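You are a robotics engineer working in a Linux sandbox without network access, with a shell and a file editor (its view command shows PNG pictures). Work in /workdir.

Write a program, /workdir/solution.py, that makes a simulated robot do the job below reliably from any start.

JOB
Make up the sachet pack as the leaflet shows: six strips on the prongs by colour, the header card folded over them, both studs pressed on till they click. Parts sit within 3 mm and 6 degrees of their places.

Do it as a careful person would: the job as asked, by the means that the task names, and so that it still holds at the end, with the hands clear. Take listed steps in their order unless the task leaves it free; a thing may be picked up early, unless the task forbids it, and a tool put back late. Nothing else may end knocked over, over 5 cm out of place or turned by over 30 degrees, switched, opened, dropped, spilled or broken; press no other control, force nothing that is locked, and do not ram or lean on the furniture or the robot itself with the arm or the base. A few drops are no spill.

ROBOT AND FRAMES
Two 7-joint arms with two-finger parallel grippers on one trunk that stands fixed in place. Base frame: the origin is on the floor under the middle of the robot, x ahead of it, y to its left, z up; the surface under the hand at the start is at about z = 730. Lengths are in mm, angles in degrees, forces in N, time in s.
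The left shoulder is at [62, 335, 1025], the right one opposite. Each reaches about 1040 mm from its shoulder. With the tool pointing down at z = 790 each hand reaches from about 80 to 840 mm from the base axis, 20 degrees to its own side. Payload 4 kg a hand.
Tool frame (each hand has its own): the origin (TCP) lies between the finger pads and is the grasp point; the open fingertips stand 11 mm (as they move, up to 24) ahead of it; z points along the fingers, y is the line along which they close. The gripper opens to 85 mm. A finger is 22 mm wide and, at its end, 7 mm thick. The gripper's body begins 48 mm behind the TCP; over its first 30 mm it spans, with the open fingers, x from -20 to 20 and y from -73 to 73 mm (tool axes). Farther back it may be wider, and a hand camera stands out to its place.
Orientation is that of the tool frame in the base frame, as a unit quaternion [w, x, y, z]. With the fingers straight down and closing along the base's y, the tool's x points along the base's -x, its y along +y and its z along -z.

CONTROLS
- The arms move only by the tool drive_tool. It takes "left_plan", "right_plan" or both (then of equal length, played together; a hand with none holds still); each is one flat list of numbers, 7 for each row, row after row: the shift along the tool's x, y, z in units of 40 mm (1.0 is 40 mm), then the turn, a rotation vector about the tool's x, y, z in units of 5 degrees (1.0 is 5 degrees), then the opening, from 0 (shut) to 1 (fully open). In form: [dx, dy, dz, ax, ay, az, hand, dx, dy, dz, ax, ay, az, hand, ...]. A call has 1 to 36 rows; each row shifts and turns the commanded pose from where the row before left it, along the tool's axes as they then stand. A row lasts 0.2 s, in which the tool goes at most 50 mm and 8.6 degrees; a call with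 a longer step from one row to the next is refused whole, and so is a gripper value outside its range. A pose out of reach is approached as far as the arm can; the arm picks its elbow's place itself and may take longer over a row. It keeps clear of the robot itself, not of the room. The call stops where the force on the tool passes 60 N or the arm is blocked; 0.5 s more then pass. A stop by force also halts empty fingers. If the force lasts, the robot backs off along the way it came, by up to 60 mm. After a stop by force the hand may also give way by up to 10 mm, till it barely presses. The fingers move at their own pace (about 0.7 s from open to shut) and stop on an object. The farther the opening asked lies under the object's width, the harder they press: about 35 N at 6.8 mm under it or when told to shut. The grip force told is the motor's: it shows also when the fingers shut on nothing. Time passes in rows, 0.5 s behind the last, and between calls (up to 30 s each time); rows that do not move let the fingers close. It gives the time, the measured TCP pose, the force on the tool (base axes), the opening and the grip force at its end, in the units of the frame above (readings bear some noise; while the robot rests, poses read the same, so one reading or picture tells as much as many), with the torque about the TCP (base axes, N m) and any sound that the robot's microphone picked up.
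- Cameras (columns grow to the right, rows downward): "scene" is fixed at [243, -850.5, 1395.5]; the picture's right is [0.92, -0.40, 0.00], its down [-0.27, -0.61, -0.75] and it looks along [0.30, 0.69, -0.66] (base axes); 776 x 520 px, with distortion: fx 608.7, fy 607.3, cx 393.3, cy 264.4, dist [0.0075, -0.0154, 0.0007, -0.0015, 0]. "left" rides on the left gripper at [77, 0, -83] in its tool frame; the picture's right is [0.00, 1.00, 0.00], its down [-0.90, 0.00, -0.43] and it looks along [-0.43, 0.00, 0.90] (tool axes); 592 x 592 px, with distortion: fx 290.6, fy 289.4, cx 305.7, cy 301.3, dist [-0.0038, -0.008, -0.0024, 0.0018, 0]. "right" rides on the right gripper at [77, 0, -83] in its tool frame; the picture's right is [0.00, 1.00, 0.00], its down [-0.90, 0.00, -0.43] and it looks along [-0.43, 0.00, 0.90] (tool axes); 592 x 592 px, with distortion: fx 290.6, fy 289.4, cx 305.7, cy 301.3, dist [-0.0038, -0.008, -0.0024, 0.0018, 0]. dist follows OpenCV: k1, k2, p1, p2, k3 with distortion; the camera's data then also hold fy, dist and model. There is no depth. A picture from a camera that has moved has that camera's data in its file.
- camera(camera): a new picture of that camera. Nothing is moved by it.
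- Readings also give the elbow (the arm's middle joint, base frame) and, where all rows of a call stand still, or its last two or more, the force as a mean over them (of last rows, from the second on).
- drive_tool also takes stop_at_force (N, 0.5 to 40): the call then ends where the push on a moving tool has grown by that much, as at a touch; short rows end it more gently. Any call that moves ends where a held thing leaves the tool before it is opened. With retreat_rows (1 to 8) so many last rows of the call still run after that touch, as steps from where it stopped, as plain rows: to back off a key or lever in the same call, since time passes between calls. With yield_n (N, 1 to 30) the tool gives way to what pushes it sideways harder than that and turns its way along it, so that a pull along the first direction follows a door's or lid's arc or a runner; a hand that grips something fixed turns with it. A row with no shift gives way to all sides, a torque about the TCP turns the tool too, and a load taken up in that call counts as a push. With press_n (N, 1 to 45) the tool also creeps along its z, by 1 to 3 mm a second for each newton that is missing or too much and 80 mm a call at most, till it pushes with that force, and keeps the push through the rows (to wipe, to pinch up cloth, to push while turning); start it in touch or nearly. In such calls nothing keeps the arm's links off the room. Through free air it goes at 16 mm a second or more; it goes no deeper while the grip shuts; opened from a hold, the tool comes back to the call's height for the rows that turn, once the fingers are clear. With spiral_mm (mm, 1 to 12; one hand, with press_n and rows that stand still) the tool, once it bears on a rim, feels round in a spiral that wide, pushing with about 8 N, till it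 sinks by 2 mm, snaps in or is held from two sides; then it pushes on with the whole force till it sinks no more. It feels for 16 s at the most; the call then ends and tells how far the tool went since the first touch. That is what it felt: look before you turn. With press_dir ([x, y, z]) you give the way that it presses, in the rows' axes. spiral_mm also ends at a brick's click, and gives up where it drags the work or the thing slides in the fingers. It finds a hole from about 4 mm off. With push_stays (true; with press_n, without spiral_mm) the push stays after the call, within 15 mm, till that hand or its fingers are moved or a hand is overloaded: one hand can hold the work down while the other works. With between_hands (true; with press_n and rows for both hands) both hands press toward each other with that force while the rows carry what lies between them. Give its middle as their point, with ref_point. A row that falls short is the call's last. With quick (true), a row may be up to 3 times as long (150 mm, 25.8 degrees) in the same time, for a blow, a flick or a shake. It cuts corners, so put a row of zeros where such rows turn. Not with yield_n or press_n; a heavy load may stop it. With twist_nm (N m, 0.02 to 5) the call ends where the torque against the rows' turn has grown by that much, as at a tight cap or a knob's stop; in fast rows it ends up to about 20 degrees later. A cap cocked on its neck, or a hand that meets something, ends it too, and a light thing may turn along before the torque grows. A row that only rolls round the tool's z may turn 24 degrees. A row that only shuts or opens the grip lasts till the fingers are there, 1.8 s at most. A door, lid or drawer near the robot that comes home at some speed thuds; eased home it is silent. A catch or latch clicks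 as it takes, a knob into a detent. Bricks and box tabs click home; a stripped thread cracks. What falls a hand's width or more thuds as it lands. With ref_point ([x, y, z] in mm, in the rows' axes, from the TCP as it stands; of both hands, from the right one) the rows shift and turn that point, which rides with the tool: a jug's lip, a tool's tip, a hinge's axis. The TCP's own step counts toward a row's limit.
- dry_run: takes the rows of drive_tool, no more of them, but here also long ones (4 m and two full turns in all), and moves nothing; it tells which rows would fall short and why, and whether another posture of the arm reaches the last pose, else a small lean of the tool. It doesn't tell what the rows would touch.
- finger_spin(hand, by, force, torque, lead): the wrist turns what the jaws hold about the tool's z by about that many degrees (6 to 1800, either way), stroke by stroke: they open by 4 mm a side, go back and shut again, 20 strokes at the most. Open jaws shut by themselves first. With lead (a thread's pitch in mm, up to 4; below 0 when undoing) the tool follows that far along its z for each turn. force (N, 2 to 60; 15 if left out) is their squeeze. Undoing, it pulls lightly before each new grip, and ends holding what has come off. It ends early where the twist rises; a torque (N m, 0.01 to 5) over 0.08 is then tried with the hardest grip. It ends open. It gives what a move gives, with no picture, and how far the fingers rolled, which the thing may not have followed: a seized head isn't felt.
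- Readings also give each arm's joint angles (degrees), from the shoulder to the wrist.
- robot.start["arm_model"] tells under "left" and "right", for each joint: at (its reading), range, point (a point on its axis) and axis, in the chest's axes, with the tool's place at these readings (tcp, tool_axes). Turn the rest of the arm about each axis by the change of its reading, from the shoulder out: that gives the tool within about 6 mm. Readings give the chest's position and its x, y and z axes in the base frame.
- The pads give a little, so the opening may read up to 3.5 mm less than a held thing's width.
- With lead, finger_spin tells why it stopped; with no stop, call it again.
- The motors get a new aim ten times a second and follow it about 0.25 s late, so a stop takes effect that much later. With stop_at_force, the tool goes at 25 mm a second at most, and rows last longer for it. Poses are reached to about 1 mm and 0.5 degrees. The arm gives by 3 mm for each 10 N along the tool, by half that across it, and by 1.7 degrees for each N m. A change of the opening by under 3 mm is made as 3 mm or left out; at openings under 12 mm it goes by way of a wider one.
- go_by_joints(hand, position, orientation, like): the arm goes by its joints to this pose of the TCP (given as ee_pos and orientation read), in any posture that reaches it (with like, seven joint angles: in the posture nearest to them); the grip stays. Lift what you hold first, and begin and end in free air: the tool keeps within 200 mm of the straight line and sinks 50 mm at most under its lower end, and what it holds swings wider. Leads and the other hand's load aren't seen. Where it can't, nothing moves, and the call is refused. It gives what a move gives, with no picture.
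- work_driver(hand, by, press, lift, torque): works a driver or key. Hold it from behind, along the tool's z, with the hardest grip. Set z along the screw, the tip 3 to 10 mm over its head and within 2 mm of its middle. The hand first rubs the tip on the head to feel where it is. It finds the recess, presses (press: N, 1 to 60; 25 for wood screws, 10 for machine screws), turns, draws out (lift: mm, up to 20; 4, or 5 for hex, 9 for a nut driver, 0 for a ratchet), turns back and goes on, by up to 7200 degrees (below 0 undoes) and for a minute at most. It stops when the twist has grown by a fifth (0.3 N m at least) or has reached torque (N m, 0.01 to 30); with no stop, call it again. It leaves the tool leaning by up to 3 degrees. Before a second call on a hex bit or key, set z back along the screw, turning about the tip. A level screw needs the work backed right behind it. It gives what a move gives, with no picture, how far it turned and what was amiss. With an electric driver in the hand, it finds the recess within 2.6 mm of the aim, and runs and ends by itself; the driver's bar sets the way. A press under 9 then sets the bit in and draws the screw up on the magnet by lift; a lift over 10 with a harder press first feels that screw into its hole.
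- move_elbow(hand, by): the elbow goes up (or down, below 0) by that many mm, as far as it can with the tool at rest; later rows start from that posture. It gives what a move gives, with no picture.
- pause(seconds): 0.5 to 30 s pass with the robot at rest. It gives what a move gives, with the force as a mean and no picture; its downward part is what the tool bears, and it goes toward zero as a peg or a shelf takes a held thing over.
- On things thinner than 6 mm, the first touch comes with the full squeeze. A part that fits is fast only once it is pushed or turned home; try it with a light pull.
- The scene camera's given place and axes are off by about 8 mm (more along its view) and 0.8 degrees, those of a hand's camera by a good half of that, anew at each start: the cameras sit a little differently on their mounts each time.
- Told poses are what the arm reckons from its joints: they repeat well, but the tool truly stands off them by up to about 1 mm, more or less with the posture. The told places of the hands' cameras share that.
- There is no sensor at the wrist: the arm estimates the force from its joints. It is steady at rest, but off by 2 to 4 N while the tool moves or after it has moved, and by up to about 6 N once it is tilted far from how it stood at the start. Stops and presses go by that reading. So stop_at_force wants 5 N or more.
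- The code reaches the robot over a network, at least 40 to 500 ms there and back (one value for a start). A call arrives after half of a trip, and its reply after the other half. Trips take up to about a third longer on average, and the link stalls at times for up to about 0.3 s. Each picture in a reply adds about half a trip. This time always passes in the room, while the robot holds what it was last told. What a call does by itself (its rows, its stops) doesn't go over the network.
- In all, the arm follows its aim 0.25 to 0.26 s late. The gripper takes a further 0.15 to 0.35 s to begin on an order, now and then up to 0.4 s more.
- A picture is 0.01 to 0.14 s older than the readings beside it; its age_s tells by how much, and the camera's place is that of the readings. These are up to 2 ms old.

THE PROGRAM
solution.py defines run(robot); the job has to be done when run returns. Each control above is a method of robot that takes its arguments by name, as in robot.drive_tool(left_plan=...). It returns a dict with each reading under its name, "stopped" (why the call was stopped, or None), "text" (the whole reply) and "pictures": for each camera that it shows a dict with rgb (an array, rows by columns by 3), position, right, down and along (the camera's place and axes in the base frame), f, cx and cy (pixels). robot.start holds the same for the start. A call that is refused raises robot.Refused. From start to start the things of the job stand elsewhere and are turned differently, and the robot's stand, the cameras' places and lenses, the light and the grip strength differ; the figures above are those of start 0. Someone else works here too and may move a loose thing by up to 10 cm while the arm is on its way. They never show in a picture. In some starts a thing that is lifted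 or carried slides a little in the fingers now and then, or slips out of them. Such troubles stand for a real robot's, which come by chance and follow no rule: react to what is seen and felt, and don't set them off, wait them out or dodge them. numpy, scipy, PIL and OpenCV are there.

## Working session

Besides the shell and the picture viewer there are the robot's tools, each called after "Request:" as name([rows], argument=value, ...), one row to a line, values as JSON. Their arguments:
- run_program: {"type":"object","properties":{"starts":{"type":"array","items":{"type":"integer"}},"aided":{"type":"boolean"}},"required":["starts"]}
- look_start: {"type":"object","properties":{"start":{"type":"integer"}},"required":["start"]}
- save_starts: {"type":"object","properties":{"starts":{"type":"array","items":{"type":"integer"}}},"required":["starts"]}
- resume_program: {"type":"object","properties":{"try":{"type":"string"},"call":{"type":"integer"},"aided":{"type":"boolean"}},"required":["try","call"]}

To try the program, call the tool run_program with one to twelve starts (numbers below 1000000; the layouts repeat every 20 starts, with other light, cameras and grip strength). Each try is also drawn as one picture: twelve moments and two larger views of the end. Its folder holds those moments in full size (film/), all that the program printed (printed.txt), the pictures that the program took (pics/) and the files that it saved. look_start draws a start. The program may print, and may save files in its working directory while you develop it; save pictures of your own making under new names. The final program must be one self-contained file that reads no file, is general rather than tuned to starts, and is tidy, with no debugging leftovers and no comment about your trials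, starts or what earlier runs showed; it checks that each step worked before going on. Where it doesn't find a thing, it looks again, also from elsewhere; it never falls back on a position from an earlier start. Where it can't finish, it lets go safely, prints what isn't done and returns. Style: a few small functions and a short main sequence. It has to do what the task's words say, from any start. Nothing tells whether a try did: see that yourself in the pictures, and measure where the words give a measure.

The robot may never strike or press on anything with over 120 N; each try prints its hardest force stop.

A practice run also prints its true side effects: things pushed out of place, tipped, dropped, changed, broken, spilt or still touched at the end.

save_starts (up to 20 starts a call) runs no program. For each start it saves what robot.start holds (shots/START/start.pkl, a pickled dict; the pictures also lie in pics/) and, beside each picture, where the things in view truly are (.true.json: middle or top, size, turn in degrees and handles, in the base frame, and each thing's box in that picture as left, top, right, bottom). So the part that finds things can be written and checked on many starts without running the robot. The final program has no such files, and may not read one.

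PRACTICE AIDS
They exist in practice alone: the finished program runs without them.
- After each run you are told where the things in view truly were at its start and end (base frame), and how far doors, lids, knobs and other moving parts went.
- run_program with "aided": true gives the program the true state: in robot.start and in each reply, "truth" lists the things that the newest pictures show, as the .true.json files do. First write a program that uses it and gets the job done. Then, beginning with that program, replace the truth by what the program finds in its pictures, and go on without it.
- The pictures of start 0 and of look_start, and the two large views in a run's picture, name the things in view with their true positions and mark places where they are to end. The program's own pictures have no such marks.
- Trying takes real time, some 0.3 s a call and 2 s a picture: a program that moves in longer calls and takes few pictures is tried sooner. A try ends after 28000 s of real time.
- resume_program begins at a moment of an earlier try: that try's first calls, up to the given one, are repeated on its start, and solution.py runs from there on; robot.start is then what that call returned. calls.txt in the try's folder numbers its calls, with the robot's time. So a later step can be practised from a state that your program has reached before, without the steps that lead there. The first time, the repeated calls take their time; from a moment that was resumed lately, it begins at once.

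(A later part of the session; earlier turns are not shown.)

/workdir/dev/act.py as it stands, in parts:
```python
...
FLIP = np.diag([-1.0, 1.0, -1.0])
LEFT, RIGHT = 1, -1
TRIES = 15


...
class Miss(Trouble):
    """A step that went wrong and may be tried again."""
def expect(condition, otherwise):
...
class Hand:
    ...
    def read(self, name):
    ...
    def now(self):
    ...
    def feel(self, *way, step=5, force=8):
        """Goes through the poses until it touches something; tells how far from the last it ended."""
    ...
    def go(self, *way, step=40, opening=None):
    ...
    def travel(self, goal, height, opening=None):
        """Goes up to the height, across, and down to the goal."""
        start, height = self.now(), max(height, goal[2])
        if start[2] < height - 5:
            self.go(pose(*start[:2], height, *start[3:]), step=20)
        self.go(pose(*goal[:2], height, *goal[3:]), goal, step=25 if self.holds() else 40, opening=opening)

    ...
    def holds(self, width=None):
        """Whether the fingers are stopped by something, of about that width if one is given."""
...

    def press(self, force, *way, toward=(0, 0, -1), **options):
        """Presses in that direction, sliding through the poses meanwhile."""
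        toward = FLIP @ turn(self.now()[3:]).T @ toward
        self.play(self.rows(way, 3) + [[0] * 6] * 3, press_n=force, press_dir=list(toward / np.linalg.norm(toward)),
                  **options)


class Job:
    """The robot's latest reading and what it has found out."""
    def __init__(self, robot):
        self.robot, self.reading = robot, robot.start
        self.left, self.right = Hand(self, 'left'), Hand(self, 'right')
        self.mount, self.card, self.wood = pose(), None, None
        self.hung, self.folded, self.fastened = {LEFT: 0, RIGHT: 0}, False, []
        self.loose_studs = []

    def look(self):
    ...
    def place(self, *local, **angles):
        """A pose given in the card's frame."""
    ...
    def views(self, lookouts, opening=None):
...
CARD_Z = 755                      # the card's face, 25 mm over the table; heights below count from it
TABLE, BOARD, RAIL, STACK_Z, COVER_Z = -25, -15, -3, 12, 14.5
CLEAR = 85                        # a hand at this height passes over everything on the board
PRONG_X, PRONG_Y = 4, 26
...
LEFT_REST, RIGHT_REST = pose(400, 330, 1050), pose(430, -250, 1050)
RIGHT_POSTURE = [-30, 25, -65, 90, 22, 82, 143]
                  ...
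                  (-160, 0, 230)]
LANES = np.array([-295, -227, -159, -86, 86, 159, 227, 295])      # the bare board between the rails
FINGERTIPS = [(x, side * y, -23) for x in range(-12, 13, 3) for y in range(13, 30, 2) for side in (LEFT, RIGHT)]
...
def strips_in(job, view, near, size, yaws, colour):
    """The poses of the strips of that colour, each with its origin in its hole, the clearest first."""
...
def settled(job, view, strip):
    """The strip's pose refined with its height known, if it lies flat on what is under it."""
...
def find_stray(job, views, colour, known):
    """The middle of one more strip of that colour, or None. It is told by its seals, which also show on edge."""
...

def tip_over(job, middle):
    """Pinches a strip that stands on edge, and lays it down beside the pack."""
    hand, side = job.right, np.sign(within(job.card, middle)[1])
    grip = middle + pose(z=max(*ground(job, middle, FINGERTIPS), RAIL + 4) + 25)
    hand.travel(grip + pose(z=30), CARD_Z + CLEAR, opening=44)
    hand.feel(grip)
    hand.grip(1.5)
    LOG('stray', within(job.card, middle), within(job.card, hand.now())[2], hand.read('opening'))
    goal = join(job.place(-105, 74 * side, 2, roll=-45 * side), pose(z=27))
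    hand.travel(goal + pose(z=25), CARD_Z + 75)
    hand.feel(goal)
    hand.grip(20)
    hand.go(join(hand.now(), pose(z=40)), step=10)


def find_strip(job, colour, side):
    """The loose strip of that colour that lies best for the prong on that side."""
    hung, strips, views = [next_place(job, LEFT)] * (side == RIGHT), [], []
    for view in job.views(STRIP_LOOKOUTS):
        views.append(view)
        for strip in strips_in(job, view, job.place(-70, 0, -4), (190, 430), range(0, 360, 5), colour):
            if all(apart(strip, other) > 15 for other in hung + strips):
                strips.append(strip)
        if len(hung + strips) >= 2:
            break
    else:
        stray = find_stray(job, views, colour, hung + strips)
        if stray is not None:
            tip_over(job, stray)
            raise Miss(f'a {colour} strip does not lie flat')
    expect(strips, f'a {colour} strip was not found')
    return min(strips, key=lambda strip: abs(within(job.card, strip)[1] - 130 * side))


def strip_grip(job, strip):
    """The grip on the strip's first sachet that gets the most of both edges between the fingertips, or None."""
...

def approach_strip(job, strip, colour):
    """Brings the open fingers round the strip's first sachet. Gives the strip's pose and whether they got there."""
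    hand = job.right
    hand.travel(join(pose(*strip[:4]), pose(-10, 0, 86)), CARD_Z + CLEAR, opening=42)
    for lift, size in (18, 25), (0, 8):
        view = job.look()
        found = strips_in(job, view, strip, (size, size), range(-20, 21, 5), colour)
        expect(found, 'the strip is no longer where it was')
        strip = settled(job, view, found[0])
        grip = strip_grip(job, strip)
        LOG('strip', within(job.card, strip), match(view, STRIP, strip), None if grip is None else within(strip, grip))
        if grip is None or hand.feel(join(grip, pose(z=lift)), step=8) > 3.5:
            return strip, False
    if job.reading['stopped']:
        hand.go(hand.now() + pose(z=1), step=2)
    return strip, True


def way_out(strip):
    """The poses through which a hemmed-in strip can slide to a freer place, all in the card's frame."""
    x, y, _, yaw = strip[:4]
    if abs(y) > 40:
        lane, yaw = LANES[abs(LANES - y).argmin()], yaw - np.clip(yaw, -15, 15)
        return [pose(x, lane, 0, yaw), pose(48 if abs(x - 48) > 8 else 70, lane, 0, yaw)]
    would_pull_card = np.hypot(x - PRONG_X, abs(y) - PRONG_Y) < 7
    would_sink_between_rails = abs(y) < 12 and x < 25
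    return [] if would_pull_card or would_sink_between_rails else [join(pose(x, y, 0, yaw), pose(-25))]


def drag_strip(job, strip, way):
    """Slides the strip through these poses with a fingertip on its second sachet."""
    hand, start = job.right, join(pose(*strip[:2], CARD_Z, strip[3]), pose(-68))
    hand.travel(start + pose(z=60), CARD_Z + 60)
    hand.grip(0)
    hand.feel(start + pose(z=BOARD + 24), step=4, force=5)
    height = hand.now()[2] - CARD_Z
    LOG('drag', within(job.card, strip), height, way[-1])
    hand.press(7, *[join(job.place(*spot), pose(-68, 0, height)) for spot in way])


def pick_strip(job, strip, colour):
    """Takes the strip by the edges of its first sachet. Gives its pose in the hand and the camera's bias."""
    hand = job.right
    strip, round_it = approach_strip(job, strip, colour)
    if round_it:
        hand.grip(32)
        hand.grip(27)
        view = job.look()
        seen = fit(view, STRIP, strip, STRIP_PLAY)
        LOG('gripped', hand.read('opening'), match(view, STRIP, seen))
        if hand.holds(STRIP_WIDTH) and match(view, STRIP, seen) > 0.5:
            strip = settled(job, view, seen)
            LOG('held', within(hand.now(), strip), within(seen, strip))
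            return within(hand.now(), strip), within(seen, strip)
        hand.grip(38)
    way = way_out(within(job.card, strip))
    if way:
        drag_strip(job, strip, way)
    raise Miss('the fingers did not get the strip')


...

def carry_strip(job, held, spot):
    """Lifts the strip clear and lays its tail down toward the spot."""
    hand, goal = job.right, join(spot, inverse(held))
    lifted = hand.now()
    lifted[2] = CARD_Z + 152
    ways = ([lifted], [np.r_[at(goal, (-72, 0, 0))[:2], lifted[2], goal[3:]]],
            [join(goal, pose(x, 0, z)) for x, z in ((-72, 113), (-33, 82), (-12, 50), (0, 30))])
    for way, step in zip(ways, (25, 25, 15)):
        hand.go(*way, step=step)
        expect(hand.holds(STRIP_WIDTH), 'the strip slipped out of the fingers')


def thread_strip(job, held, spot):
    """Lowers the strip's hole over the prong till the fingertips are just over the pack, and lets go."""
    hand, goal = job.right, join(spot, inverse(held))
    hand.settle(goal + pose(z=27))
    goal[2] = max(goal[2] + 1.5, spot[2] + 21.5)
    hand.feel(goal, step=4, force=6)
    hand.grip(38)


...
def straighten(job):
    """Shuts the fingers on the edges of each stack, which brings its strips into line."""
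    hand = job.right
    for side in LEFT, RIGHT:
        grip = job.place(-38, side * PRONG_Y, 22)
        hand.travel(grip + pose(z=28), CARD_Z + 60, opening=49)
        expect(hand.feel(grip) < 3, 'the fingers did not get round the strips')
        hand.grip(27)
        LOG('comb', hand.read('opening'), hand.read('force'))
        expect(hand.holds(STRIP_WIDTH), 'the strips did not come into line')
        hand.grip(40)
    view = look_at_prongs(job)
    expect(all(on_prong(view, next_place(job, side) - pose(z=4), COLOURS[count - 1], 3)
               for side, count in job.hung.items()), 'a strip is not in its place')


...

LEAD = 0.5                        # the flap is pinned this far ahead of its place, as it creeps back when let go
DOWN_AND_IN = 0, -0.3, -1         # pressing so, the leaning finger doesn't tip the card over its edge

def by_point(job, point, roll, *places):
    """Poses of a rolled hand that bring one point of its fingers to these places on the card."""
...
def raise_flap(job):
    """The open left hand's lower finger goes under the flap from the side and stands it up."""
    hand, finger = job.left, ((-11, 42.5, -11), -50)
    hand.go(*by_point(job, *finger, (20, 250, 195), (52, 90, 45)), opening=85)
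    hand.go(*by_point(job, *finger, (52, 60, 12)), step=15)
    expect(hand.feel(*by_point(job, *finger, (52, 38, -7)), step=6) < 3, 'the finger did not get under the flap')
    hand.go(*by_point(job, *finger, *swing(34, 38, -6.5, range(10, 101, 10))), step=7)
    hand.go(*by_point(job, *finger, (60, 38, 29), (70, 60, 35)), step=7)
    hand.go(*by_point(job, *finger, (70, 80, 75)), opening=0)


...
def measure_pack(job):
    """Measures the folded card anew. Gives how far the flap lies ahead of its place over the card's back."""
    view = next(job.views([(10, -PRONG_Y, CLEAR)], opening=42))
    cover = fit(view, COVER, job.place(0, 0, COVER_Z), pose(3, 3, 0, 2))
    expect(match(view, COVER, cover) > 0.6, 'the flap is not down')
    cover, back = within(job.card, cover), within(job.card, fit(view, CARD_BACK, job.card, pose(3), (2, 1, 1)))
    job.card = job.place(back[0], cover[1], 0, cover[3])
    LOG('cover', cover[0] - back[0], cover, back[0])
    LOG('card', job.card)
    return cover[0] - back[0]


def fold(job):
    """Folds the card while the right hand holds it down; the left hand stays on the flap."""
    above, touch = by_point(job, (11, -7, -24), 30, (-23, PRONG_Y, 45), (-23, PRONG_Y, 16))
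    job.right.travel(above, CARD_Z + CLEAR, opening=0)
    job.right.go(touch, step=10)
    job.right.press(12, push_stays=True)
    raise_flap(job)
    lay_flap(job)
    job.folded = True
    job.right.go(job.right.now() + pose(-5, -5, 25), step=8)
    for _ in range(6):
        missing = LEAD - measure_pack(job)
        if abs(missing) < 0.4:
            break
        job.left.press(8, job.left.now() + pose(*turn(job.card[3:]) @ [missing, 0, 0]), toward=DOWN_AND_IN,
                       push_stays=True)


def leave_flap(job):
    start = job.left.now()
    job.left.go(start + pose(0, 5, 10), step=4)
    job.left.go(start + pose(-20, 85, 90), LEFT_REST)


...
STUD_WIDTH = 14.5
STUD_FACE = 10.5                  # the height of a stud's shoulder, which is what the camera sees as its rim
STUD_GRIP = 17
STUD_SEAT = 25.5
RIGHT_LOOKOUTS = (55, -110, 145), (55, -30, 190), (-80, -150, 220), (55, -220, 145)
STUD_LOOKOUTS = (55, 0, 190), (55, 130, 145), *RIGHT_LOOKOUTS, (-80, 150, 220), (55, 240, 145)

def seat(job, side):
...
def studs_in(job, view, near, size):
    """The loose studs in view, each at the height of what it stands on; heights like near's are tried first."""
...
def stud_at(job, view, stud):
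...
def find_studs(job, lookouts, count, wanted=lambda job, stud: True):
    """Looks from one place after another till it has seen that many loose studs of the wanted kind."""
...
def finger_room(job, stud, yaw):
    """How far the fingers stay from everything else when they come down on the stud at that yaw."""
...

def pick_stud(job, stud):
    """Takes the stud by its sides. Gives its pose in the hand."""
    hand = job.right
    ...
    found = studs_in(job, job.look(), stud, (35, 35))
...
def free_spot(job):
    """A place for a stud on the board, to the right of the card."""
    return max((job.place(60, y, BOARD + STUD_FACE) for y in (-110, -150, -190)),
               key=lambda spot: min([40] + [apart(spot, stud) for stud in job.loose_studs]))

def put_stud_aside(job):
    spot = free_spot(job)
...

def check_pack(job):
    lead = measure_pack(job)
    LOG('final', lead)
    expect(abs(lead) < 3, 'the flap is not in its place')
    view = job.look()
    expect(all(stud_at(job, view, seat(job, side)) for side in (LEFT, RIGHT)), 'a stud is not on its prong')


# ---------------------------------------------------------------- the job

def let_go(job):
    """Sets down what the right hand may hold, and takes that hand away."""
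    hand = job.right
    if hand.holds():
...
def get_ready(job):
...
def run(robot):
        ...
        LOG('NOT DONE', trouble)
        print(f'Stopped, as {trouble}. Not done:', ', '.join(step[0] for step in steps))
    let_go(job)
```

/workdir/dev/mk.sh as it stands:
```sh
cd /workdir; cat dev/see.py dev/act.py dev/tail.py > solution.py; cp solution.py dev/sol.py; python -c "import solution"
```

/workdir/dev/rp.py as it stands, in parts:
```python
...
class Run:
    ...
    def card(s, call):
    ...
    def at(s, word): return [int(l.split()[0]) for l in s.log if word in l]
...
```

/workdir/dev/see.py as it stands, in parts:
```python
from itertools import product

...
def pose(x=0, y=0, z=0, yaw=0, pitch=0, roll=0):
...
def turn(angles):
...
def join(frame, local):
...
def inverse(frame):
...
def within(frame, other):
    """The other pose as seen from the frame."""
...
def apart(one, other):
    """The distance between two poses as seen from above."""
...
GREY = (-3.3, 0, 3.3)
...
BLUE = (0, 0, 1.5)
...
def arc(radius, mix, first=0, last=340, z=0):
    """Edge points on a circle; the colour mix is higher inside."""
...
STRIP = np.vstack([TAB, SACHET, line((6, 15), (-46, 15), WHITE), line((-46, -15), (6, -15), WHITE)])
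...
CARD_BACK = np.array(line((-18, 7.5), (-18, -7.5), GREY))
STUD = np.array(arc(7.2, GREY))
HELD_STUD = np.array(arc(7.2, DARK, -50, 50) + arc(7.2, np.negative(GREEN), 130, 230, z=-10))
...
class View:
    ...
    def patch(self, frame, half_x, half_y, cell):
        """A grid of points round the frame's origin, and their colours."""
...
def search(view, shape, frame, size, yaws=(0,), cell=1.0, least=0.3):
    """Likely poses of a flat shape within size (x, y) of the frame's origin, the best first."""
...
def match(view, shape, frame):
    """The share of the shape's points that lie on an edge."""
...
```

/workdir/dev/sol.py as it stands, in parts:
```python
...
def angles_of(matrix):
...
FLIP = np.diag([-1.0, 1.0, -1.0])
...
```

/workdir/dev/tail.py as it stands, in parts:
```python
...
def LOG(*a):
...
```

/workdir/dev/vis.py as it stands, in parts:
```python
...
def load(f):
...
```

```bash
cd /workdir; python - <<'E'
import re
s=open('dev/see.py').read()
s=s.replace("STUD = np.array(arc(7.2, GREY))","STUD = np.array(arc(7.4, BLUE))")
open('dev/see.py','w').write(s)
a=open('dev/act.py').read()
def rep(old,new):
    global a
    assert a.count(old)==1,(a.count(old),old)
    a=a.replace(old,new)
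def repfun(name,new):
    global a
    m=re.search(r'^def %s\(.*?(?=^\S)'%name+'', a[a.index('def %s('%name):]+'\nx', re.S|re.M) 
    i=a.index('def %s('%name); j=re.search(r'\n\n\n(?=\S)',a[i:]).start()+i
    a=a[:i]+new.strip('\n')+a[j:]
rep("        self.loose_studs = []\n","        self.loose_studs, self.false_strips = [], []\n")
rep("""    def press(self, force,""","""    def land(self, goal):
        \"\"\"Comes down toward the goal and ends just clear of what it may meet; tells how far short that is.\"\"\"
        short = self.feel(goal, step=8)
        if self.job.reading['stopped']:
            self.go(self.now() + pose(z=1), step=2)
        return short

    def press(self, force,""")
repfun('tip_over','''
def tip_over(job, middle):
    """Pinches a strip that stands on edge, and lays it down beside the pack."""
    hand, side = job.right, np.sign(within(job.card, middle)[1])
    hand.travel(middle + pose(z=55), CARD_Z + CLEAR, opening=24)
    hand.land(middle + pose(z=26))
    hand.grip(0)
    LOG('stray', within(job.card, middle), within(job.card, hand.now())[2], hand.read('opening'))
    expect(hand.read('opening') > 1.5, 'the fingers did not get the strip')
    goal = join(job.place(-105, 74 * side, 2, roll=-45 * side), pose(z=27))
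    hand.travel(goal + pose(z=25), CARD_Z + 75)
    hand.feel(goal)
    hand.grip(20)
    hand.go(join(hand.now(), pose(z=40)), step=10)
''')
rep("if all(apart(strip, other) > 15 for other in hung + strips):","if all(apart(strip, other) > 15 for other in hung + strips + job.false_strips):")
rep("""        stray = find_stray(job, views, colour, hung + strips)
""","""        stray, job.false_strips = find_stray(job, views, colour, hung + strips), []
""")
repfun('approach_strip','''
def approach_strip(job, strip, colour):
    """Brings the open fingers round the strip's first sachet. Gives the strip's pose and whether they got there."""
    hand = job.right
    hand.travel(join(pose(*strip[:4]), pose(-10, 0, 86)), CARD_Z + CLEAR, opening=42)
    for lift, size in (18, 25), (0, 8):
        view = job.look()
        found = strips_in(job, view, strip, (size, size), range(-20, 21, 5), colour)
        job.false_strips = [] if found else job.false_strips + [strip]
        expect(found, 'the strip is no longer where it was')
        strip = settled(job, view, found[0])
        grip = strip_grip(job, strip)
        LOG('strip', within(job.card, strip), match(view, STRIP, strip), None if grip is None else within(strip, grip))
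        if grip is None or hand.land(join(grip, pose(z=lift))) > 3.5:
            return strip, False
    return strip, True
''')
repfun('way_out','''
def way_out(strip):
    """The poses through which a hemmed-in strip can slide to a freer place, all in the card's frame."""
    x, y, _, yaw = strip[:4]
    if abs(y) > 40:
        lane, yaw = LANES[abs(LANES - y).argmin()], yaw - np.clip(yaw, -15, 15)
        return [pose(x, lane, 0, yaw), pose(48 if abs(x - 48) > 8 else 70, lane, 0, yaw)]
    if abs(y) < MIDDLE:
        return [pose(-60)] * int(x > -48)
    caught_on_prong = np.hypot(x - PRONG_X, abs(y) - PRONG_Y) < 7
    return [] if caught_on_prong else [join(pose(x, y, 0, yaw), pose(-25))]
''')
rep("LANES = np.array","MIDDLE = 13                       # a strip this near the middle lies in the gap between the stacks\nLANES = np.array")
rep("""def pick_strip(job, strip, colour):""",'''def pull_out(job):
    """Takes a strip by the tail that sticks out of the gap between the stacks, and lays it beside the pack."""
    hand, held, spot = job.right, pose(z=-22, yaw=180), job.place(-150, 80, BOARD + 2, 180)
    grip = job.place(-205, 0, BOARD + 24)
    hand.travel(grip + pose(z=35), CARD_Z + CLEAR, opening=50)
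    hand.land(grip)
    hand.grip(27)
    LOG('tail', within(job.card, hand.now())[2], hand.read('opening'))
    expect(hand.holds(), 'the fingers did not get the strip')
    carry_strip(job, held, spot)
    lower_strip(job, held, spot)


def pick_strip(job, strip, colour):''')
rep("""        drag_strip(job, strip, way)
""","""        drag_strip(job, strip, way)
    if abs(within(job.card, strip)[1]) < MIDDLE:
        pull_out(job)
""")
repfun('carry_strip','''
def carry_strip(job, held, spot):
    """Lifts the strip clear and lays its free end down toward the spot."""
    hand, lifted = job.right, job.right.now()
    lifted[2] = CARD_Z + 152
    down = [join(join(spot, pose(x, 0, z)), inverse(held)) for x, z in ((-72, 113), (-33, 82), (-12, 50), (0, 30))]
    for way, step in ([lifted], 25), ([np.r_[down[0][:2], lifted[2], down[0][3:]]], 25), (down, 15):
        hand.go(*way, step=step)
        expect(hand.holds(), 'the strip slipped out of the fingers')
''')
a=a.replace('thread_strip','lower_strip')
rep('''"""Lowers the strip's hole over the prong till the fingertips are just over the pack, and lets go."""''','''"""Lowers the strip straight onto the spot till the fingertips are just over it, and lets go."""''')
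rep("""        grip = job.place(-38, side * PRONG_Y, 22)
        hand.travel(grip + pose(z=28), CARD_Z + 60, opening=49)
        expect(hand.feel(grip) < 3, 'the fingers did not get round the strips')
        hand.grip(27)
""","""        way = [job.place(x, side * 33, z) for x, z in ((-12, 50), (-12, 24), (-38, 23))]
        hand.travel(way[0], CARD_Z + 60, opening=60)
        expect(hand.feel(*way[1:]) < 3, 'the fingers did not get round the strips')
        hand.go(job.place(-38, side * PRONG_Y, 22), step=3, opening=42)
        hand.grip(27)
""")
# fold
rep("LEAD = 0.5                        # the flap is pinned this far ahead of its place, as it creeps back when let go\n","")
rep("expect(hand.feel(*by_point(job, *finger, (52, 38, -7)), step=6) < 3, 'the finger did not get under the flap')",
    "expect(hand.feel(*by_point(job, *finger, (52, 50, -4), (52, 38, -7)), step=6, force=10) < 3,\n           'the finger did not get under the flap')")
rep("pose(3, 3, 0, 2))\n","pose(3, 3, 0, 2), (5, 3, 1.5, 1))\n")
rep("""    for _ in range(6):
        missing = LEAD - measure_pack(job)
        if abs(missing) < 0.4:
            break
        job.left.press(8, job.left.now() + pose(*turn(job.card[3:]) @ [missing, 0, 0]), toward=DOWN_AND_IN,
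                       push_stays=True)
""","""    shift = turn(job.card[3:]) @ [LAG - measure_pack(job), 0, 0]
    job.left.press(8, job.left.now() + pose(*shift), toward=DOWN_AND_IN, push_stays=True)
    measure_pack(job)
""")
rep("DOWN_AND_IN = 0,","LAG = 1.2                         # a finger that slides the flap gets this far ahead of it\nDOWN_AND_IN = 0,")
rep("""def leave_flap(job):""",'''def nudge_flap(job, by):
    """Slides the pinned flap within the play of its holes."""
    hand, touch = job.right, job.place(0, 0, COVER_Z + 25)
    hand.travel(touch + pose(z=20), CARD_Z + 60, opening=0)
    hand.feel(touch, step=4)
    hand.press(7, push_stays=True)
    hand.press(7, join(hand.now(), pose(by)))
    hand.go(hand.now() + pose(z=12), step=4)


def leave_flap(job):''')
# studs
repfun('pick_stud','''
def is_upright(view, stud):
    """Whether the stud, seen from straight above, shows its round top rather than its square side or its hole."""
    top = view.patch(stud, 4, 4, 1)[1].mean(2)
    LOG('  upright', match(view, STUD, stud), float(top.min() / np.median(top)))
    return match(view, STUD, stud) > 0.8 and top.min() > 0.55 * np.median(top)


def pick_stud(job, stud):
    """Takes the stud by its sides. Gives its pose in the hand."""
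    hand, (x, y) = job.right, within(job.card, stud)[:2]
    view = next(job.views([(min(x + CAMERA_X, 135), y, 75)], opening=28))
    found = studs_in(job, view, stud, (35, 35))
    expect(found, 'the stud is no longer where it was')
    stud = min(found, key=lambda other: apart(other, stud))
    upright = is_upright(view, stud)
    yaws = 0 if upright else TIPPING[0], 0, -20, 20, -45, 45, -70, -90, -110
    stud[3] = job.card[3] + max(yaws, key=lambda yaw: min(finger_room(job, stud, yaw), 3))
    hand.travel(stud + pose(z=STUD_GRIP + 18), CARD_Z + 75)
    expect(not upright or stud_at(job, job.look(), stud), 'the stud is no longer where it was')
    expect(hand.feel(stud + pose(z=STUD_GRIP)) < 2.5, 'something is in the way of the fingers')
    hand.grip(0)
    expect(hand.holds(), 'the fingers did not get the stud')
    if not upright:
        by_its_ends = hand.read('opening') < STUD_WIDTH - 1.2
        put_stud_aside(job, *(0, 0) if by_its_ends else TIPPING)
        raise Miss('a stud does not stand upright')
    return within(hand.now(), stud) * [1, 0, 1, 0, 0, 0]
''')
repfun('put_stud_aside','''
def put_stud_aside(job, yaw=0, pitch=0):
    middle = join(free_spot(job), pose(0, 0, 10 if pitch else 5, yaw, pitch))
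    goal = join(middle, pose(z=STUD_GRIP + 4.5))
    job.right.travel(goal + pose(z=13), CARD_Z + 67)
    job.right.feel(goal, step=3, force=6)
    job.right.grip(24)
''')
rep("job.place(60, y, BOARD + STUD_FACE) for y","job.place(60, y, BOARD) for y")
rep("STUD_SEAT = 25.5\n","STUD_SEAT = 25.5\nTIPPING = -90, 65                 # set down at this yaw and pitch, a stud tips onto its next side\n")
rep("LEFT, RIGHT = 1, -1\n","LEFT, RIGHT = 1, -1\nCAMERA_X = 77\n")
repfun('check_pack','''
def check_pack(job):
    """Sees that the flap lies right over the card's back and that both studs are on."""
    for _ in range(5):
        lead = measure_pack(job)
        LOG('final', lead)
        if abs(lead - 0.2) < 0.7:
            break
        nudge_flap(job, 0.2 - lead - 0.5 * np.sign(lead))
    expect(abs(measure_pack(job)) < 3, 'the flap is not in its place')
    view = job.look()
    expect(all(stud_at(job, view, seat(job, side)) for side in (LEFT, RIGHT)), 'a stud is not on its prong')
''')
open('dev/act.py','w').write(a)
E
cat > dev/exp.py <<'E'


def run(robot):
    job = Job(robot); hand = job.right
    get_ready(job)
    rng = np.random.default_rng()
    for k in range(4):
        for _ in range(12):
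            try:
                studs = find_studs(job, RIGHT_LOOKOUTS, 1, in_reach)
                expect(studs, 'none')
                LOG('truth', [(t['centre'], t['yaw'], t.get('tilt')) for t in robot.calls[-1]['truth'] if 'stud' in t['name'] and t['centre'][1] < job.card[1]])
                pick_stud(job, studs[0]); break
            except Miss as miss:
                LOG('RETRY', miss); let_go(job)
        put_stud_aside(job, rng.uniform(-135, -45), 65)
        let_go(job)
E
sh dev/mk.sh; cat dev/see.py dev/act.py dev/exp.py dev/tail.py > solution.py; python -c "import solution"
```

```text
(no output)
```

Request:
run_program(starts=[1,2], aided=true)

```text
start 1: the program ran to its end; ended at 153 s after 97 calls; force stops 0; side effects: none; picture: runs/023_start1/film.png
truly, at the start (base frame, mm): pepper strip middle [450.0, -105.0, 754.0], turned -90.0 degrees; pepper strip middle [450.0, -423.0, 754.0], turned -90.0 degrees; turmeric strip middle [450.0, -37.0, 754.0], turned -90.0 degrees; turmeric strip middle [450.0, -491.0, 754.0], turned -90.0 degrees; chilli strip middle [450.0, 31.0, 754.0], turned -90.0 degrees; chilli strip middle [450.0, -355.0, 754.0], turned -90.0 degrees; fastener stud middle [545.0, -147.0, 746.0], turned 171.0 degrees; fastener stud middle [542.0, -300.0, 746.0], turned -173.0 degrees; header card middle [476.0, -230.0, 764.0], turned -90.0 degrees; second sachet of the first chilli strip middle [402.0, 31.0, 754.0], turned to 0.0 degrees (shut -60.0, open 60.0); second sachet of the other chilli strip middle [402.0, -355.0, 754.0], turned to 0.0 degrees (shut -60.0, open 60.0); third sachet of the first chilli strip middle [362.0, 31.0, 754.0], turned to -0.0 degrees (shut -60.0, open 60.0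); header card spine middle [501.0, -230.0, 755.0], turned to -0.0 degrees (shut 90.0, open 0.0); third sachet of the other chilli strip middle [362.0, -355.0, 754.0], turned to -0.0 degrees (shut -60.0, open 60.0); header card front middle [526.0, -230.0, 755.0], turned to -0.0 degrees (shut 90.0, open 0.0); second sachet of the other pepper strip middle [402.0, -423.0, 754.0], turned to 0.0 degrees (shut -60.0, open 60.0)
truly, at the end (base frame, mm): pepper strip middle [450.0, -105.0, 754.0], turned -90.0 degrees; pepper strip middle [450.0, -423.0, 754.0], turned -90.0 degrees; turmeric strip middle [450.0, -37.0, 754.0], turned -90.0 degrees; turmeric strip middle [450.0, -491.0, 754.0], turned -90.0 degrees; chilli strip middle [450.0, 31.0, 754.0], turned -90.0 degrees; chilli strip middle [450.0, -355.0, 754.0], turned -90.0 degrees; fastener stud middle [545.0, -147.0, 746.0], turned 171.0 degrees; fastener stud middle [538.0, -345.0, 748.0], turned 31.0 degrees; sachet pack leaflet middle [734.0, -289.0, 863.0], turned -96.0 degrees; header card front middle [526.0, -230.0, 755.0], turned to -0.0 degrees (shut 90.0, open 0.0); header card middle [476.0, -230.0, 764.0], turned -90.0 degrees; header card spine middle [501.0, -230.0, 755.0], turned to -0.0 degrees (shut 90.0, open 0.0); second sachet of the other chilli strip middle [402.0, -355.0, 754.0], turned to 0.0 degrees (shut -60.0, open 60.0); second sachet of the other pepper strip middle [402.0, -423.0, 754.0], turned to 0.0 degrees (shut -60.0, open 60.0); third sachet of the other chilli strip middle [362.0, -355.0, 754.0], turned to -0.0 degrees (shut -60.0, open 60.0); third sachet of the other pepper strip middle [362.0, -423.0, 754.0], turned to -0.0 degrees (shut -60.0, open 60.0)
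truly, parts that move: second sachet of the first chilli strip turns from -60 (shut) to 60 (open) degrees: 0 at the start, 0 to 0 on the way, 0 at the end; second sachet of the other chilli strip turns from -60 (shut) to 60 (open) degrees: 0 at the start, 0 to 0 on the way, 0 at the end; third sachet of the first chilli strip turns from -60 (shut) to 60 (open) degrees: -0 at the start, -0 to -0 on the way, -0 at the end; header card spine turns from 90 (shut) to 0 (open) degrees: -0 at the start, -0 to -0 on the way, -0 at the end; third sachet of the other chilli strip turns from -60 (shut) to 60 (open) degrees: -0 at the start, -0 to -0 on the way, -0 at the end; header card front turns from 90 (shut) to 0 (open) degrees: -0 at the start, -0 to -0 on the way, -0 at the end; second sachet of the other pepper strip turns from -60 (shut) to 60 (open) degrees: 0 at the start, 0 to 0 on the way, 0 at the end; kitchen scale tare button slides from 0 (shut) to 2 (open) mm: -0 at the start, -0 to -0 on the way, -0 at the end
~~~^^^^
  File "solution.py", line 1038, in run
    let_go(job)
    ~~~~~~^^^^^
  File "solution.py", line 983, in let_go
    unwind(job)
    ~~~~~~^^^^^
  File "solution.py", line 365, in unwind
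    job.right.travel(RIGHT_REST, RIGHT_REST[2])
    ~~~~~~~~~~~~~~~~^^^^^^^^^^^^^^^^^^^^^^^^^^^
  File "solution.py", line 283, in travel
    self.go(pose(*start[:2], height, *start[3:]), step=20)
    ~~~~~~~^^^^^^^^^^^^^^^^^^^^^^^^^^^^^^^^^^^^^^^^^^^^^^^
  File "solution.py", line 271, in go
    raise Miss(f'the {self.side} arm did not get through')
<run_path>.Miss: the right arm did not get through

retries 3 injected 0

start 2: the program ran to its end; ended at 46 s after 38 calls; force stops 0; side effects: pack stud b is still touched; picture: runs/023_start2/film.png
truly, at the start (base frame, mm): pepper strip middle [450.0, -105.0, 754.0], turned -90.0 degrees; pepper strip middle [450.0, -423.0, 754.0], turned -90.0 degrees; turmeric strip middle [450.0, -37.0, 754.0], turned -90.0 degrees; turmeric strip middle [450.0, -491.0, 754.0], turned -90.0 degrees; chilli strip middle [450.0, 31.0, 754.0], turned -90.0 degrees; chilli strip middle [450.0, -355.0, 754.0], turned -90.0 degrees; fastener stud middle [547.0, -106.0, 746.0], turned -56.0 degrees; fastener stud middle [528.0, -307.0, 746.0], turned 30.0 degrees; header card front middle [526.0, -230.0, 755.0], turned to -0.0 degrees (shut 90.0, open 0.0); header card middle [476.0, -230.0, 764.0], turned -90.0 degrees; header card spine middle [501.0, -230.0, 755.0], turned to -0.0 degrees (shut 90.0, open 0.0); second sachet of the other chilli strip middle [402.0, -355.0, 754.0], turned to 0.0 degrees (shut -60.0, open 60.0); second sachet of the other pepper strip middle [402.0, -423.0, 754.0], turned to 0.0 degrees (shut -60.0, open 60.0); sachet pack leaflet middle [739.0, -182.0, 863.0], turned -81.0 degrees; third sachet of the other chilli strip middle [362.0, -355.0, 754.0], turned to -0.0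 degrees (shut -60.0, open 60.0); sachet pack work board middle [405.0, -230.0, 744.0], turned -90.0 degrees
truly, at the end (base frame, mm): pepper strip middle [450.0, -105.0, 754.0], turned -90.0 degrees; pepper strip middle [450.0, -423.0, 754.0], turned -90.0 degrees; turmeric strip middle [450.0, -37.0, 754.0], turned -90.0 degrees; turmeric strip middle [450.0, -491.0, 754.0], turned -90.0 degrees; chilli strip middle [450.0, 31.0, 754.0], turned -90.0 degrees; chilli strip middle [450.0, -355.0, 754.0], turned -90.0 degrees; fastener stud middle [547.0, -106.0, 746.0], turned -56.0 degrees; fastener stud middle [535.0, -374.0, 800.0], turned 0.0 degrees; second sachet of the other chilli strip middle [402.0, -355.0, 754.0], turned to 0.0 degrees (shut -60.0, open 60.0); second sachet of the other pepper strip middle [402.0, -423.0, 754.0], turned to 0.0 degrees (shut -60.0, open 60.0); header card front middle [526.0, -230.0, 755.0], turned to -0.0 degrees (shut 90.0, open 0.0); header card spine middle [501.0, -230.0, 755.0], turned to -0.0 degrees (shut 90.0, open 0.0); header card middle [476.0, -230.0, 764.0], turned -90.0 degrees; second sachet of the other turmeric strip middle [402.0, -491.0, 754.0], turned to 0.0 degrees (shut -60.0, open 60.0); third sachet of the other chilli strip middle [362.0, -355.0, 754.0], turned to -0.0 degrees (shut -60.0, open 60.0); third sachet of the other pepper strip middle [362.0, -423.0, 754.0], turned to -0.0 degrees (shut -60.0, open 60.0)
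truly, parts that move: header card front turns from 90 (shut) to 0 (open) degrees: -0 at the start, -0 to -0 on the way, -0 at the end; header card spine turns from 90 (shut) to 0 (open) degrees: -0 at the start, -0 to -0 on the way, -0 at the end; second sachet of the other chilli strip turns from -60 (shut) to 60 (open) degrees: 0 at the start, 0 to 0 on the way, 0 at the end; second sachet of the other pepper strip turns from -60 (shut) to 60 (open) degrees: 0 at the start, 0 to 0 on the way, 0 at the end; third sachet of the other chilli strip turns from -60 (shut) to 60 (open) degrees: -0 at the start, -0 to -0 on the way, -0 at the end; kitchen scale tare button slides from 0 (shut) to 2 (open) mm: -0 at the start, -0 to -0 on the way, -0 at the end; second sachet of the first pepper strip turns from -60 (shut) to 60 (open) degrees: 0 at the start, 0 to 0 on the way, 0 at the end; third sachet of the first pepper strip turns from -60 (shut) to 60 (open) degrees: -0 at the start, -0 to -0 on the way, -0 at the end
~~~~~~~~~~~~^^^^^^^^^^^^^^^^^^^^^^^^^^^^^^^^^
  File "solution.py", line 885, in put_stud_aside
    job.right.travel(goal + pose(z=13), CARD_Z + 67)
    ~~~~~~~~~~~~~~~~^^^^^^^^^^^^^^^^^^^^^^^^^^^^^^^^
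  File "solution.py", line 284, in travel
    self.go(pose(*goal[:2], height, *goal[3:]), goal, step=25 if self.holds() else 40, opening=opening)
    ~~~~~~~^^^^^^^^^^^^^^^^^^^^^^^^^^^^^^^^^^^^^^^^^^^^^^^^^^^^^^^^^^^^^^^^^^^^^^^^^^^^^^^^^^^^^^^^^^^^
  File "solution.py", line 271, in go
    raise Miss(f'the {self.side} arm did not get through')
<run_path>.Miss: the right arm did not get through

retries 0 injected 0
```

```bash
cd /workdir; grep -E "truth|upright|RETRY|\*" runs/023_start1/log.txt | cut -c1-200; python - <<'E'
import sys; sys.path.insert(0,'/workdir/dev')
from rp import *
for s,n in (('023_start1',14),('023_start2',6)):
    r=Run(s)
    for i,c in list(enumerate(r.calls,1))[-n:]:
        if 'right_ee_pos' in c:
            w,x,y,z=c['right_orientation']; a=angles_of(Rotation.from_quat([x,y,z,w]).as_matrix()@FLIP)
            print(i,c['right_ee_pos'],a.round(),c['right_joint angles'] if 'right_joint angles' in c else [k for k in c if 'joint' in k],c['stopped'],[l[:150] for l in c['text'].split('\n') if not l.startswith(('left','right','time','chest'))])
r=Run('022_start4')
for i in r.at('feel')[:2]: print(r.calls[i-1]['right_joint angles'])
import pickle; d=pickle.load(open(glob.glob('shots/*/start.pkl')[0],'rb')); print([j['range'] for j in d['arm_model']['right']['joints']] if isinstance(d['arm_model']['right'],dict) and 'joints' in d['arm_model']['right'] else d['arm_model']['right'])
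E
```

```text
27 truth [([542.0, -300.0, 746.0], -173.0, 0)]
29   upright 1.00 0.97
42 truth [([535.0, -343.0, 748.0], 180.0, 90)]
44   upright 0.56 0.90
51 RETRY a stud does not stand upright
56 truth [([535.0, -427.0, 746.0], -147.0, 180)]
58   upright 1.00 0.38
65 RETRY a stud does not stand upright
70 truth [([536.0, -345.0, 748.0], 179.0, 90)]
72   upright 0.56 0.91
79 RETRY a stud does not stand upright
84 truth [([536.0, -427.0, 746.0], 143.0, 0)]
86   upright 1.00 0.97
    self.go(pose(*start[:2], height, *start[3:]), step=20)
85 [610.4, -427.8, 829.9] [0. 0. 0.] [-34.1, 55.8, -48.6, 77.6, 42.8, 65.7, 160.5] None []
87 [536.2, -428.1, 785.9] [ 0. -0. -0.] [-39.0, 52.6, -46.4, 96.4, 46.8, 52.2, 153.4] None []
89 [536.5, -428.9, 766.8] [ 0.  0. -0.] [-38.3, 54.3, -44.9, 96.8, 48.4, 50.2, 152.4] None []
90 [536.5, -429.0, 767.0] [ 0. -0. -0.] [-38.3, 54.3, -44.9, 96.8, 48.4, 50.2, 152.4] None []
91 [535.6, -429.5, 822.2] [-0. -0. -0.] [-40.5, 49.4, -49.0, 95.0, 43.6, 56.4, 155.8] None []
92 [546.4, -357.7, 771.8] [-58.  65.   0.] [-33.5, 90.0, -43.9, 36.0, 0.6, 109.3, 131.0] None []
93 [547.1, -358.0, 760.3] [-59.  65.  -0.] [-33.0, 91.1, -43.5, 34.7, 1.1, 109.4, 131.5] None []
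94 [545.6, -357.9, 760.1] [-59.  65.  -0.] [-33.2, 91.0, -43.5, 35.1, 1.1, 109.2, 131.6] None []
95 [545.4, -358.7, 978.7] [-58.  65.   1.] [-37.2, 74.2, -57.4, 39.9, -1.9, 117.5, 113.9] None []
96 [546.3, -359.9, 984.9] [-59.  65.   1.] [-37.3, 73.9, -57.6, 39.5, -2.3, 117.8, 113.2] None []
97 [546.7, -359.9, 991.7] [-59.  64.   1.] [-37.6, 73.1, -57.7, 39.9, -2.7, 117.5, 112.8] None []
33 [528.9, -307.9, 767.9] [ 0.  0. -0.] [-24.3, 52.6, -44.4, 100.3, 48.3, 48.2, 137.2] None []
34 [528.8, -308.0, 767.9] [ 0.  0. -0.] [-24.4, 52.6, -44.4, 100.3, 48.3, 48.2, 137.2] None []
35 [528.7, -308.4, 821.4] [ 0.  0. -0.] [-26.7, 47.9, -48.7, 98.4, 43.4, 54.5, 140.9] None []
36 [546.6, -384.3, 822.4] [-44.  55.   1.] [-27.5, 82.3, -38.0, 31.3, 5.4, 117.5, 139.7] None []
37 [546.8, -386.1, 817.6] [-46.  56.   0.] [-27.6, 83.1, -36.7, 30.4, 3.9, 117.9, 139.8] None []
38 [547.6, -387.4, 812.0] [-46.  57.   1.] [-28.0, 84.0, -36.8, 29.8, 3.4, 117.7, 139.8] None []
[-56.6, 86.8, -56.5, 81.0, 2.8, 60.4, 114.4]
[-59.5, 92.5, -66.3, 81.1, 15.4, 61.3, 104.8]
{'at': [35.82, 28.22, 62.48, 91.18, -25.67, 76.18, -149.86], 'range': [[-175.0, 175.0], [-126.0, 126.0], [-175.0, 175.0], [2.0, 145.0], [-175.0, 175.0], [-117.0, 117.0], [-175.0, 175.0]], 'point': [[60.0, -330.0, -128.4], [63.1, -334.4, 0.0], [147.5, -281.3, 185.4], [230.5, -217.8, 368.1], [408.1, -313.9, 316.1], [497.3, -365.3, 291.0], [497.9, -365.1, 123.6]], 'axis': [[0.0, 0.0, 1.0], [-0.5852, 0.8109, 0.0], [-0.3834, -0.2767, -0.8811], [0.3633, 0.832, -0.4194], [-0.8411, 0.4865, 0.2366], [0.5011, 0.8654, 0.0017], [-0.0029, -0.0003, 1.0]], 'slides': [False, False, False, False, False, False, False], 'tcp': [498.3, -365.0, -18.5], 'tool_axes': [[-1.0, -0.0013, -0.0029], [-0.0013, 1.0, 0.0003], [0.0029, 0.0003, -1.0]]}
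```

```bash
cd /workdir; python - <<'E'
a=open('dev/act.py').read()
def rep(old,new):
    global a
    assert a.count(old)==1,(a.count(old),old)
    a=a.replace(old,new)
rep("""        start, height = self.now(), max(height, goal[2])
""","""        start = self.now()
""")
rep("self.go(pose(*goal[:2], height, *goal[3:]), goal, step=25 if self.holds() else 40, opening=opening)",
    "over = pose(*goal[:2], max(height, goal[2]), *goal[3:])\n        self.go(over, goal, step=25 if self.holds() else 40, opening=opening)")
rep("""    job.right.travel(RIGHT_REST, RIGHT_REST[2])
    job.reading = job.robot.go_by_joints(hand='right', position=list(RIGHT_REST[:3]), orientation=[0, 0, 1, 0],
                                         like=RIGHT_POSTURE)
""","""    job.right.travel(RIGHT_REST, max(job.right.now()[2], CARD_Z + CLEAR))
    with suppress(job.robot.Refused):
        job.reading = job.robot.go_by_joints(hand='right', position=list(RIGHT_REST[:3]), orientation=[0, 0, 1, 0],
                                             like=RIGHT_POSTURE)
""")
rep("""', '.join(step[0] for step in steps))
    let_go(job)""","""', '.join(step[0] for step in steps))
    with suppress(Trouble, robot.Refused):
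        let_go(job)""")
a=a.replace("job.right.travel(RIGHT_REST, max(job.right.now()[2], CARD_Z + CLEAR))","job.right.travel(RIGHT_REST, CARD_Z + CLEAR)")
open('dev/act.py','w').write(a)
s=open('dev/see.py').read()
s=s.replace("from itertools import product","from contextlib import suppress\nfrom itertools import product")
open('dev/see.py','w').write(s)
E
cat > dev/exp.py <<'E'


def run(robot):
    job = Job(robot); hand = job.right
    get_ready(job)
    rng = np.random.default_rng()
    for k in range(4):
        for _ in range(12):
            try:
                studs = find_studs(job, RIGHT_LOOKOUTS, 1, in_reach)
                expect(studs, 'none')
                LOG('truth', [(t['centre'], t['yaw'], t.get('tilt')) for t in robot.calls[-1]['truth'] if 'stud' in t['name'] and t['centre'][1] < job.card[1]])
                pick_stud(job, studs[0]); break
            except Miss as miss:
                LOG('RETRY', miss); let_go(job)
        put_stud_aside(job, *TIPPING)
        spot = join(free_spot(job), pose(0, -3, STUD_FACE + STUD_GRIP, -90))
        hand.travel(spot, CARD_Z + 60, opening=30); hand.grip(0)
        put_stud_aside(job, rng.uniform(-200, 40))
        let_go(job)
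E
sh dev/mk.sh; cat dev/see.py dev/act.py dev/exp.py dev/tail.py > solution.py; python -c "import solution"
```

```text
(no output)
```

Request:
run_program(starts=[4,19], aided=true)

```text
start 4: the program ran to its end; ended at 187 s after 119 calls; force stops 0; side effects: none; picture: runs/024_start4/film.png
truly, at the start (base frame, mm): pepper strip middle [450.0, -55.0, 754.0], turned -90.0 degrees; pepper strip middle [450.0, -373.0, 754.0], turned -90.0 degrees; turmeric strip middle [450.0, 13.0, 754.0], turned -90.0 degrees; turmeric strip middle [450.0, -441.0, 754.0], turned -90.0 degrees; chilli strip middle [450.0, 81.0, 754.0], turned -90.0 degrees; chilli strip middle [450.0, -305.0, 754.0], turned -90.0 degrees; fastener stud middle [530.0, -61.0, 746.0], turned 168.0 degrees; fastener stud middle [563.0, -294.0, 746.0], turned 14.0 degrees; second sachet of the first chilli strip middle [402.0, 81.0, 754.0], turned to 0.0 degrees (shut -60.0, open 60.0); second sachet of the first turmeric strip middle [402.0, 13.0, 754.0], turned to 0.0 degrees (shut -60.0, open 60.0); third sachet of the first chilli strip middle [362.0, 81.0, 754.0], turned to -0.0 degrees (shut -60.0, open 60.0); third sachet of the first turmeric strip middle [362.0, 13.0, 754.0], turned to -0.0 degrees (shut -60.0, open 60.0); last sachet of the first chilli strip middle [322.0, 81.0, 754.0], turned to 0.0 degrees (shut -60.0, open 60.0); second sachet of the first pepper strip middle [402.0, -55.0, 754.0], turned to 0.0 degrees (shut -60.0, open 60.0); header card middle [476.0, -180.0, 764.0], turned -90.0 degrees; last sachet of the first turmeric strip middle [322.0, 13.0, 754.0], turned to 0.0 degrees (shut -60.0, open 60.0)
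truly, at the end (base frame, mm): pepper strip middle [450.0, -55.0, 754.0], turned -90.0 degrees; pepper strip middle [450.0, -372.0, 754.0], turned -89.0 degrees; turmeric strip middle [450.0, 13.0, 754.0], turned -90.0 degrees; turmeric strip middle [450.0, -441.0, 754.0], turned -90.0 degrees; chilli strip middle [450.0, 81.0, 754.0], turned -90.0 degrees; chilli strip middle [450.0, -305.0, 754.0], turned -90.0 degrees; fastener stud middle [530.0, -61.0, 746.0], turned 168.0 degrees; fastener stud middle [532.0, -329.0, 748.0], turned -179.0 degrees; second sachet of the other pepper strip middle [402.0, -373.0, 754.0], turned to 0.0 degrees (shut -60.0, open 60.0); third sachet of the other pepper strip middle [362.0, -373.0, 754.0], turned to -0.0 degrees (shut -60.0, open 60.0); second sachet of the other chilli strip middle [402.0, -305.0, 754.0], turned to 0.0 degrees (shut -60.0, open 60.0); second sachet of the other turmeric strip middle [402.0, -441.0, 754.0], turned to 0.0 degrees (shut -60.0, open 60.0); third sachet of the other chilli strip middle [362.0, -305.0, 754.0], turned to -0.0 degrees (shut -60.0, open 60.0); last sachet of the other pepper strip middle [322.0, -374.0, 754.0], turned to 0.0 degrees (shut -60.0, open 60.0); third sachet of the other turmeric strip middle [362.0, -441.0, 754.0], turned to -0.0 degrees (shut -60.0, open 60.0); last sachet of the other chilli strip middle [322.0, -305.0, 754.0], turned to 0.0 degrees (shut -60.0, open 60.0)
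truly, parts that move: second sachet of the first chilli strip turns from -60 (shut) to 60 (open) degrees: 0 at the start, 0 to 0 on the way, 0 at the end; second sachet of the first turmeric strip turns from -60 (shut) to 60 (open) degrees: 0 at the start, 0 to 0 on the way, 0 at the end; third sachet of the first chilli strip turns from -60 (shut) to 60 (open) degrees: -0 at the start, -0 to -0 on the way, -0 at the end; third sachet of the first turmeric strip turns from -60 (shut) to 60 (open) degrees: -0 at the start, -0 to -0 on the way, -0 at the end; last sachet of the first chilli strip turns from -60 (shut) to 60 (open) degrees: 0 at the start, 0 to 0 on the way, 0 at the end; second sachet of the first pepper strip turns from -60 (shut) to 60 (open) degrees: 0 at the start, 0 to 0 on the way, 0 at the end; last sachet of the first turmeric strip turns from -60 (shut) to 60 (open) degrees: 0 at the start, 0 to 0 on the way, 0 at the end; kitchen scale tare button slides from 0 (shut) to 2 (open) mm: -0 at the start, -0 to -0 on the way, -0 at the end
travel
    self.go(pose(*start[:2], height, *start[3:]), step=20)
    ~~~~~~~^^^^^^^^^^^^^^^^^^^^^^^^^^^^^^^^^^^^^^^^^^^^^^^
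  File "solution.py", line 266, in go
    self.play(self.rows(way, step))
    ~~~~~~~~~^^^^^^^^^^^^^^^^^^^^^^
  File "solution.py", line 243, in play
    expect('left the tool' not in self.job.reading['stopped'], 'the part slipped out of the fingers')
    ~~~~~~^^^^^^^^^^^^^^^^^^^^^^^^^^^^^^^^^^^^^^^^^^^^^^^^^^^^^^^^^^^^^^^^^^^^^^^^^^^^^^^^^^^^^^^^^^^
  File "solution.py", line 222, in expect
    raise Miss(otherwise)
<run_path>.Miss: the part slipped out of the fingers

retries 5 injected 0

start 19: the program ran to its end; ended at 463 s after 264 calls; force stops 0; side effects: none; picture: runs/024_start19/film.png
truly, at the start (base frame, mm): pepper strip middle [450.0, -205.0, 754.0], turned -90.0 degrees; pepper strip middle [450.0, -523.0, 754.0], turned -90.0 degrees; turmeric strip middle [450.0, -137.0, 754.0], turned -90.0 degrees; turmeric strip middle [450.0, -591.0, 754.0], turned -90.0 degrees; chilli strip middle [450.0, -69.0, 754.0], turned -90.0 degrees; chilli strip middle [450.0, -455.0, 754.0], turned -90.0 degrees; fastener stud middle [545.0, -206.0, 746.0], turned -152.0 degrees; fastener stud middle [574.0, -493.0, 746.0], turned -165.0 degrees; third sachet of the first chilli strip middle [362.0, -69.0, 754.0], turned to -0.0 degrees (shut -60.0, open 60.0); second sachet of the first chilli strip middle [402.0, -69.0, 754.0], turned to 0.0 degrees (shut -60.0, open 60.0); last sachet of the first chilli strip middle [322.0, -69.0, 754.0], turned to 0.0 degrees (shut -60.0, open 60.0); third sachet of the first turmeric strip middle [362.0, -137.0, 754.0], turned to -0.0 degrees (shut -60.0, open 60.0); second sachet of the first turmeric strip middle [402.0, -137.0, 754.0], turned to 0.0 degrees (shut -60.0, open 60.0); last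 sachet of the first turmeric strip middle [322.0, -137.0, 754.0], turned to 0.0 degrees (shut -60.0, open 60.0); second sachet of the other chilli strip middle [402.0, -455.0, 754.0], turned to 0.0 degrees (shut -60.0, open 60.0); header card middle [476.0, -330.0, 764.0], turned -90.0 degrees
truly, at the end (base frame, mm): pepper strip middle [450.0, -205.0, 754.0], turned -90.0 degrees; pepper strip middle [450.0, -523.0, 754.0], turned -90.0 degrees; turmeric strip middle [450.0, -137.0, 754.0], turned -90.0 degrees; turmeric strip middle [450.0, -591.0, 754.0], turned -90.0 degrees; chilli strip middle [450.0, -69.0, 754.0], turned -90.0 degrees; chilli strip middle [450.0, -455.0, 754.0], turned -90.0 degrees; fastener stud middle [545.0, -206.0, 746.0], turned -152.0 degrees; fastener stud middle [533.0, -444.0, 747.0], turned -45.0 degrees; second sachet of the first pepper strip middle [402.0, -205.0, 754.0], turned to 0.0 degrees (shut -60.0, open 60.0); header card middle [476.0, -330.0, 764.0], turned -90.0 degrees; third sachet of the first pepper strip middle [362.0, -205.0, 754.0], turned to -0.0 degrees (shut -60.0, open 60.0); header card spine middle [501.0, -330.0, 755.0], turned to -0.0 degrees (shut 90.0, open 0.0); second sachet of the first turmeric strip middle [402.0, -137.0, 754.0], turned to 0.0 degrees (shut -60.0, open 60.0); kitchen scale tare button middle [564.0, 295.0, 779.0], slid to -0.0 (shut 0.0, open 2.0); last sachet of the first pepper strip middle [322.0, -205.0, 754.0], turned to 0.0 degrees (shut -60.0, open 60.0); header card front middle [526.0, -330.0, 755.0], turned to -0.0 degrees (shut 90.0, open 0.0)
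truly, parts that move: third sachet of the first chilli strip turns from -60 (shut) to 60 (open) degrees: -0 at the start, -0 to -0 on the way, -0 at the end; second sachet of the first chilli strip turns from -60 (shut) to 60 (open) degrees: 0 at the start, 0 to 0 on the way, 0 at the end; last sachet of the first chilli strip turns from -60 (shut) to 60 (open) degrees: 0 at the start, 0 to 0 on the way, 0 at the end; third sachet of the first turmeric strip turns from -60 (shut) to 60 (open) degrees: -0 at the start, -0 to -0 on the way, -0 at the end; second sachet of the first turmeric strip turns from -60 (shut) to 60 (open) degrees: 0 at the start, 0 to 0 on the way, 0 at the end; last sachet of the first turmeric strip turns from -60 (shut) to 60 (open) degrees: 0 at the start, 0 to 0 on the way, 0 at the end; second sachet of the other chilli strip turns from -60 (shut) to 60 (open) degrees: 0 at the start, 0 to 0 on the way, 0 at the end; kitchen scale tare button slides from 0 (shut) to 2 (open) mm: -0 at the start, -0 to -0 on the way, -0 at the end
retries 11 injected 0
```

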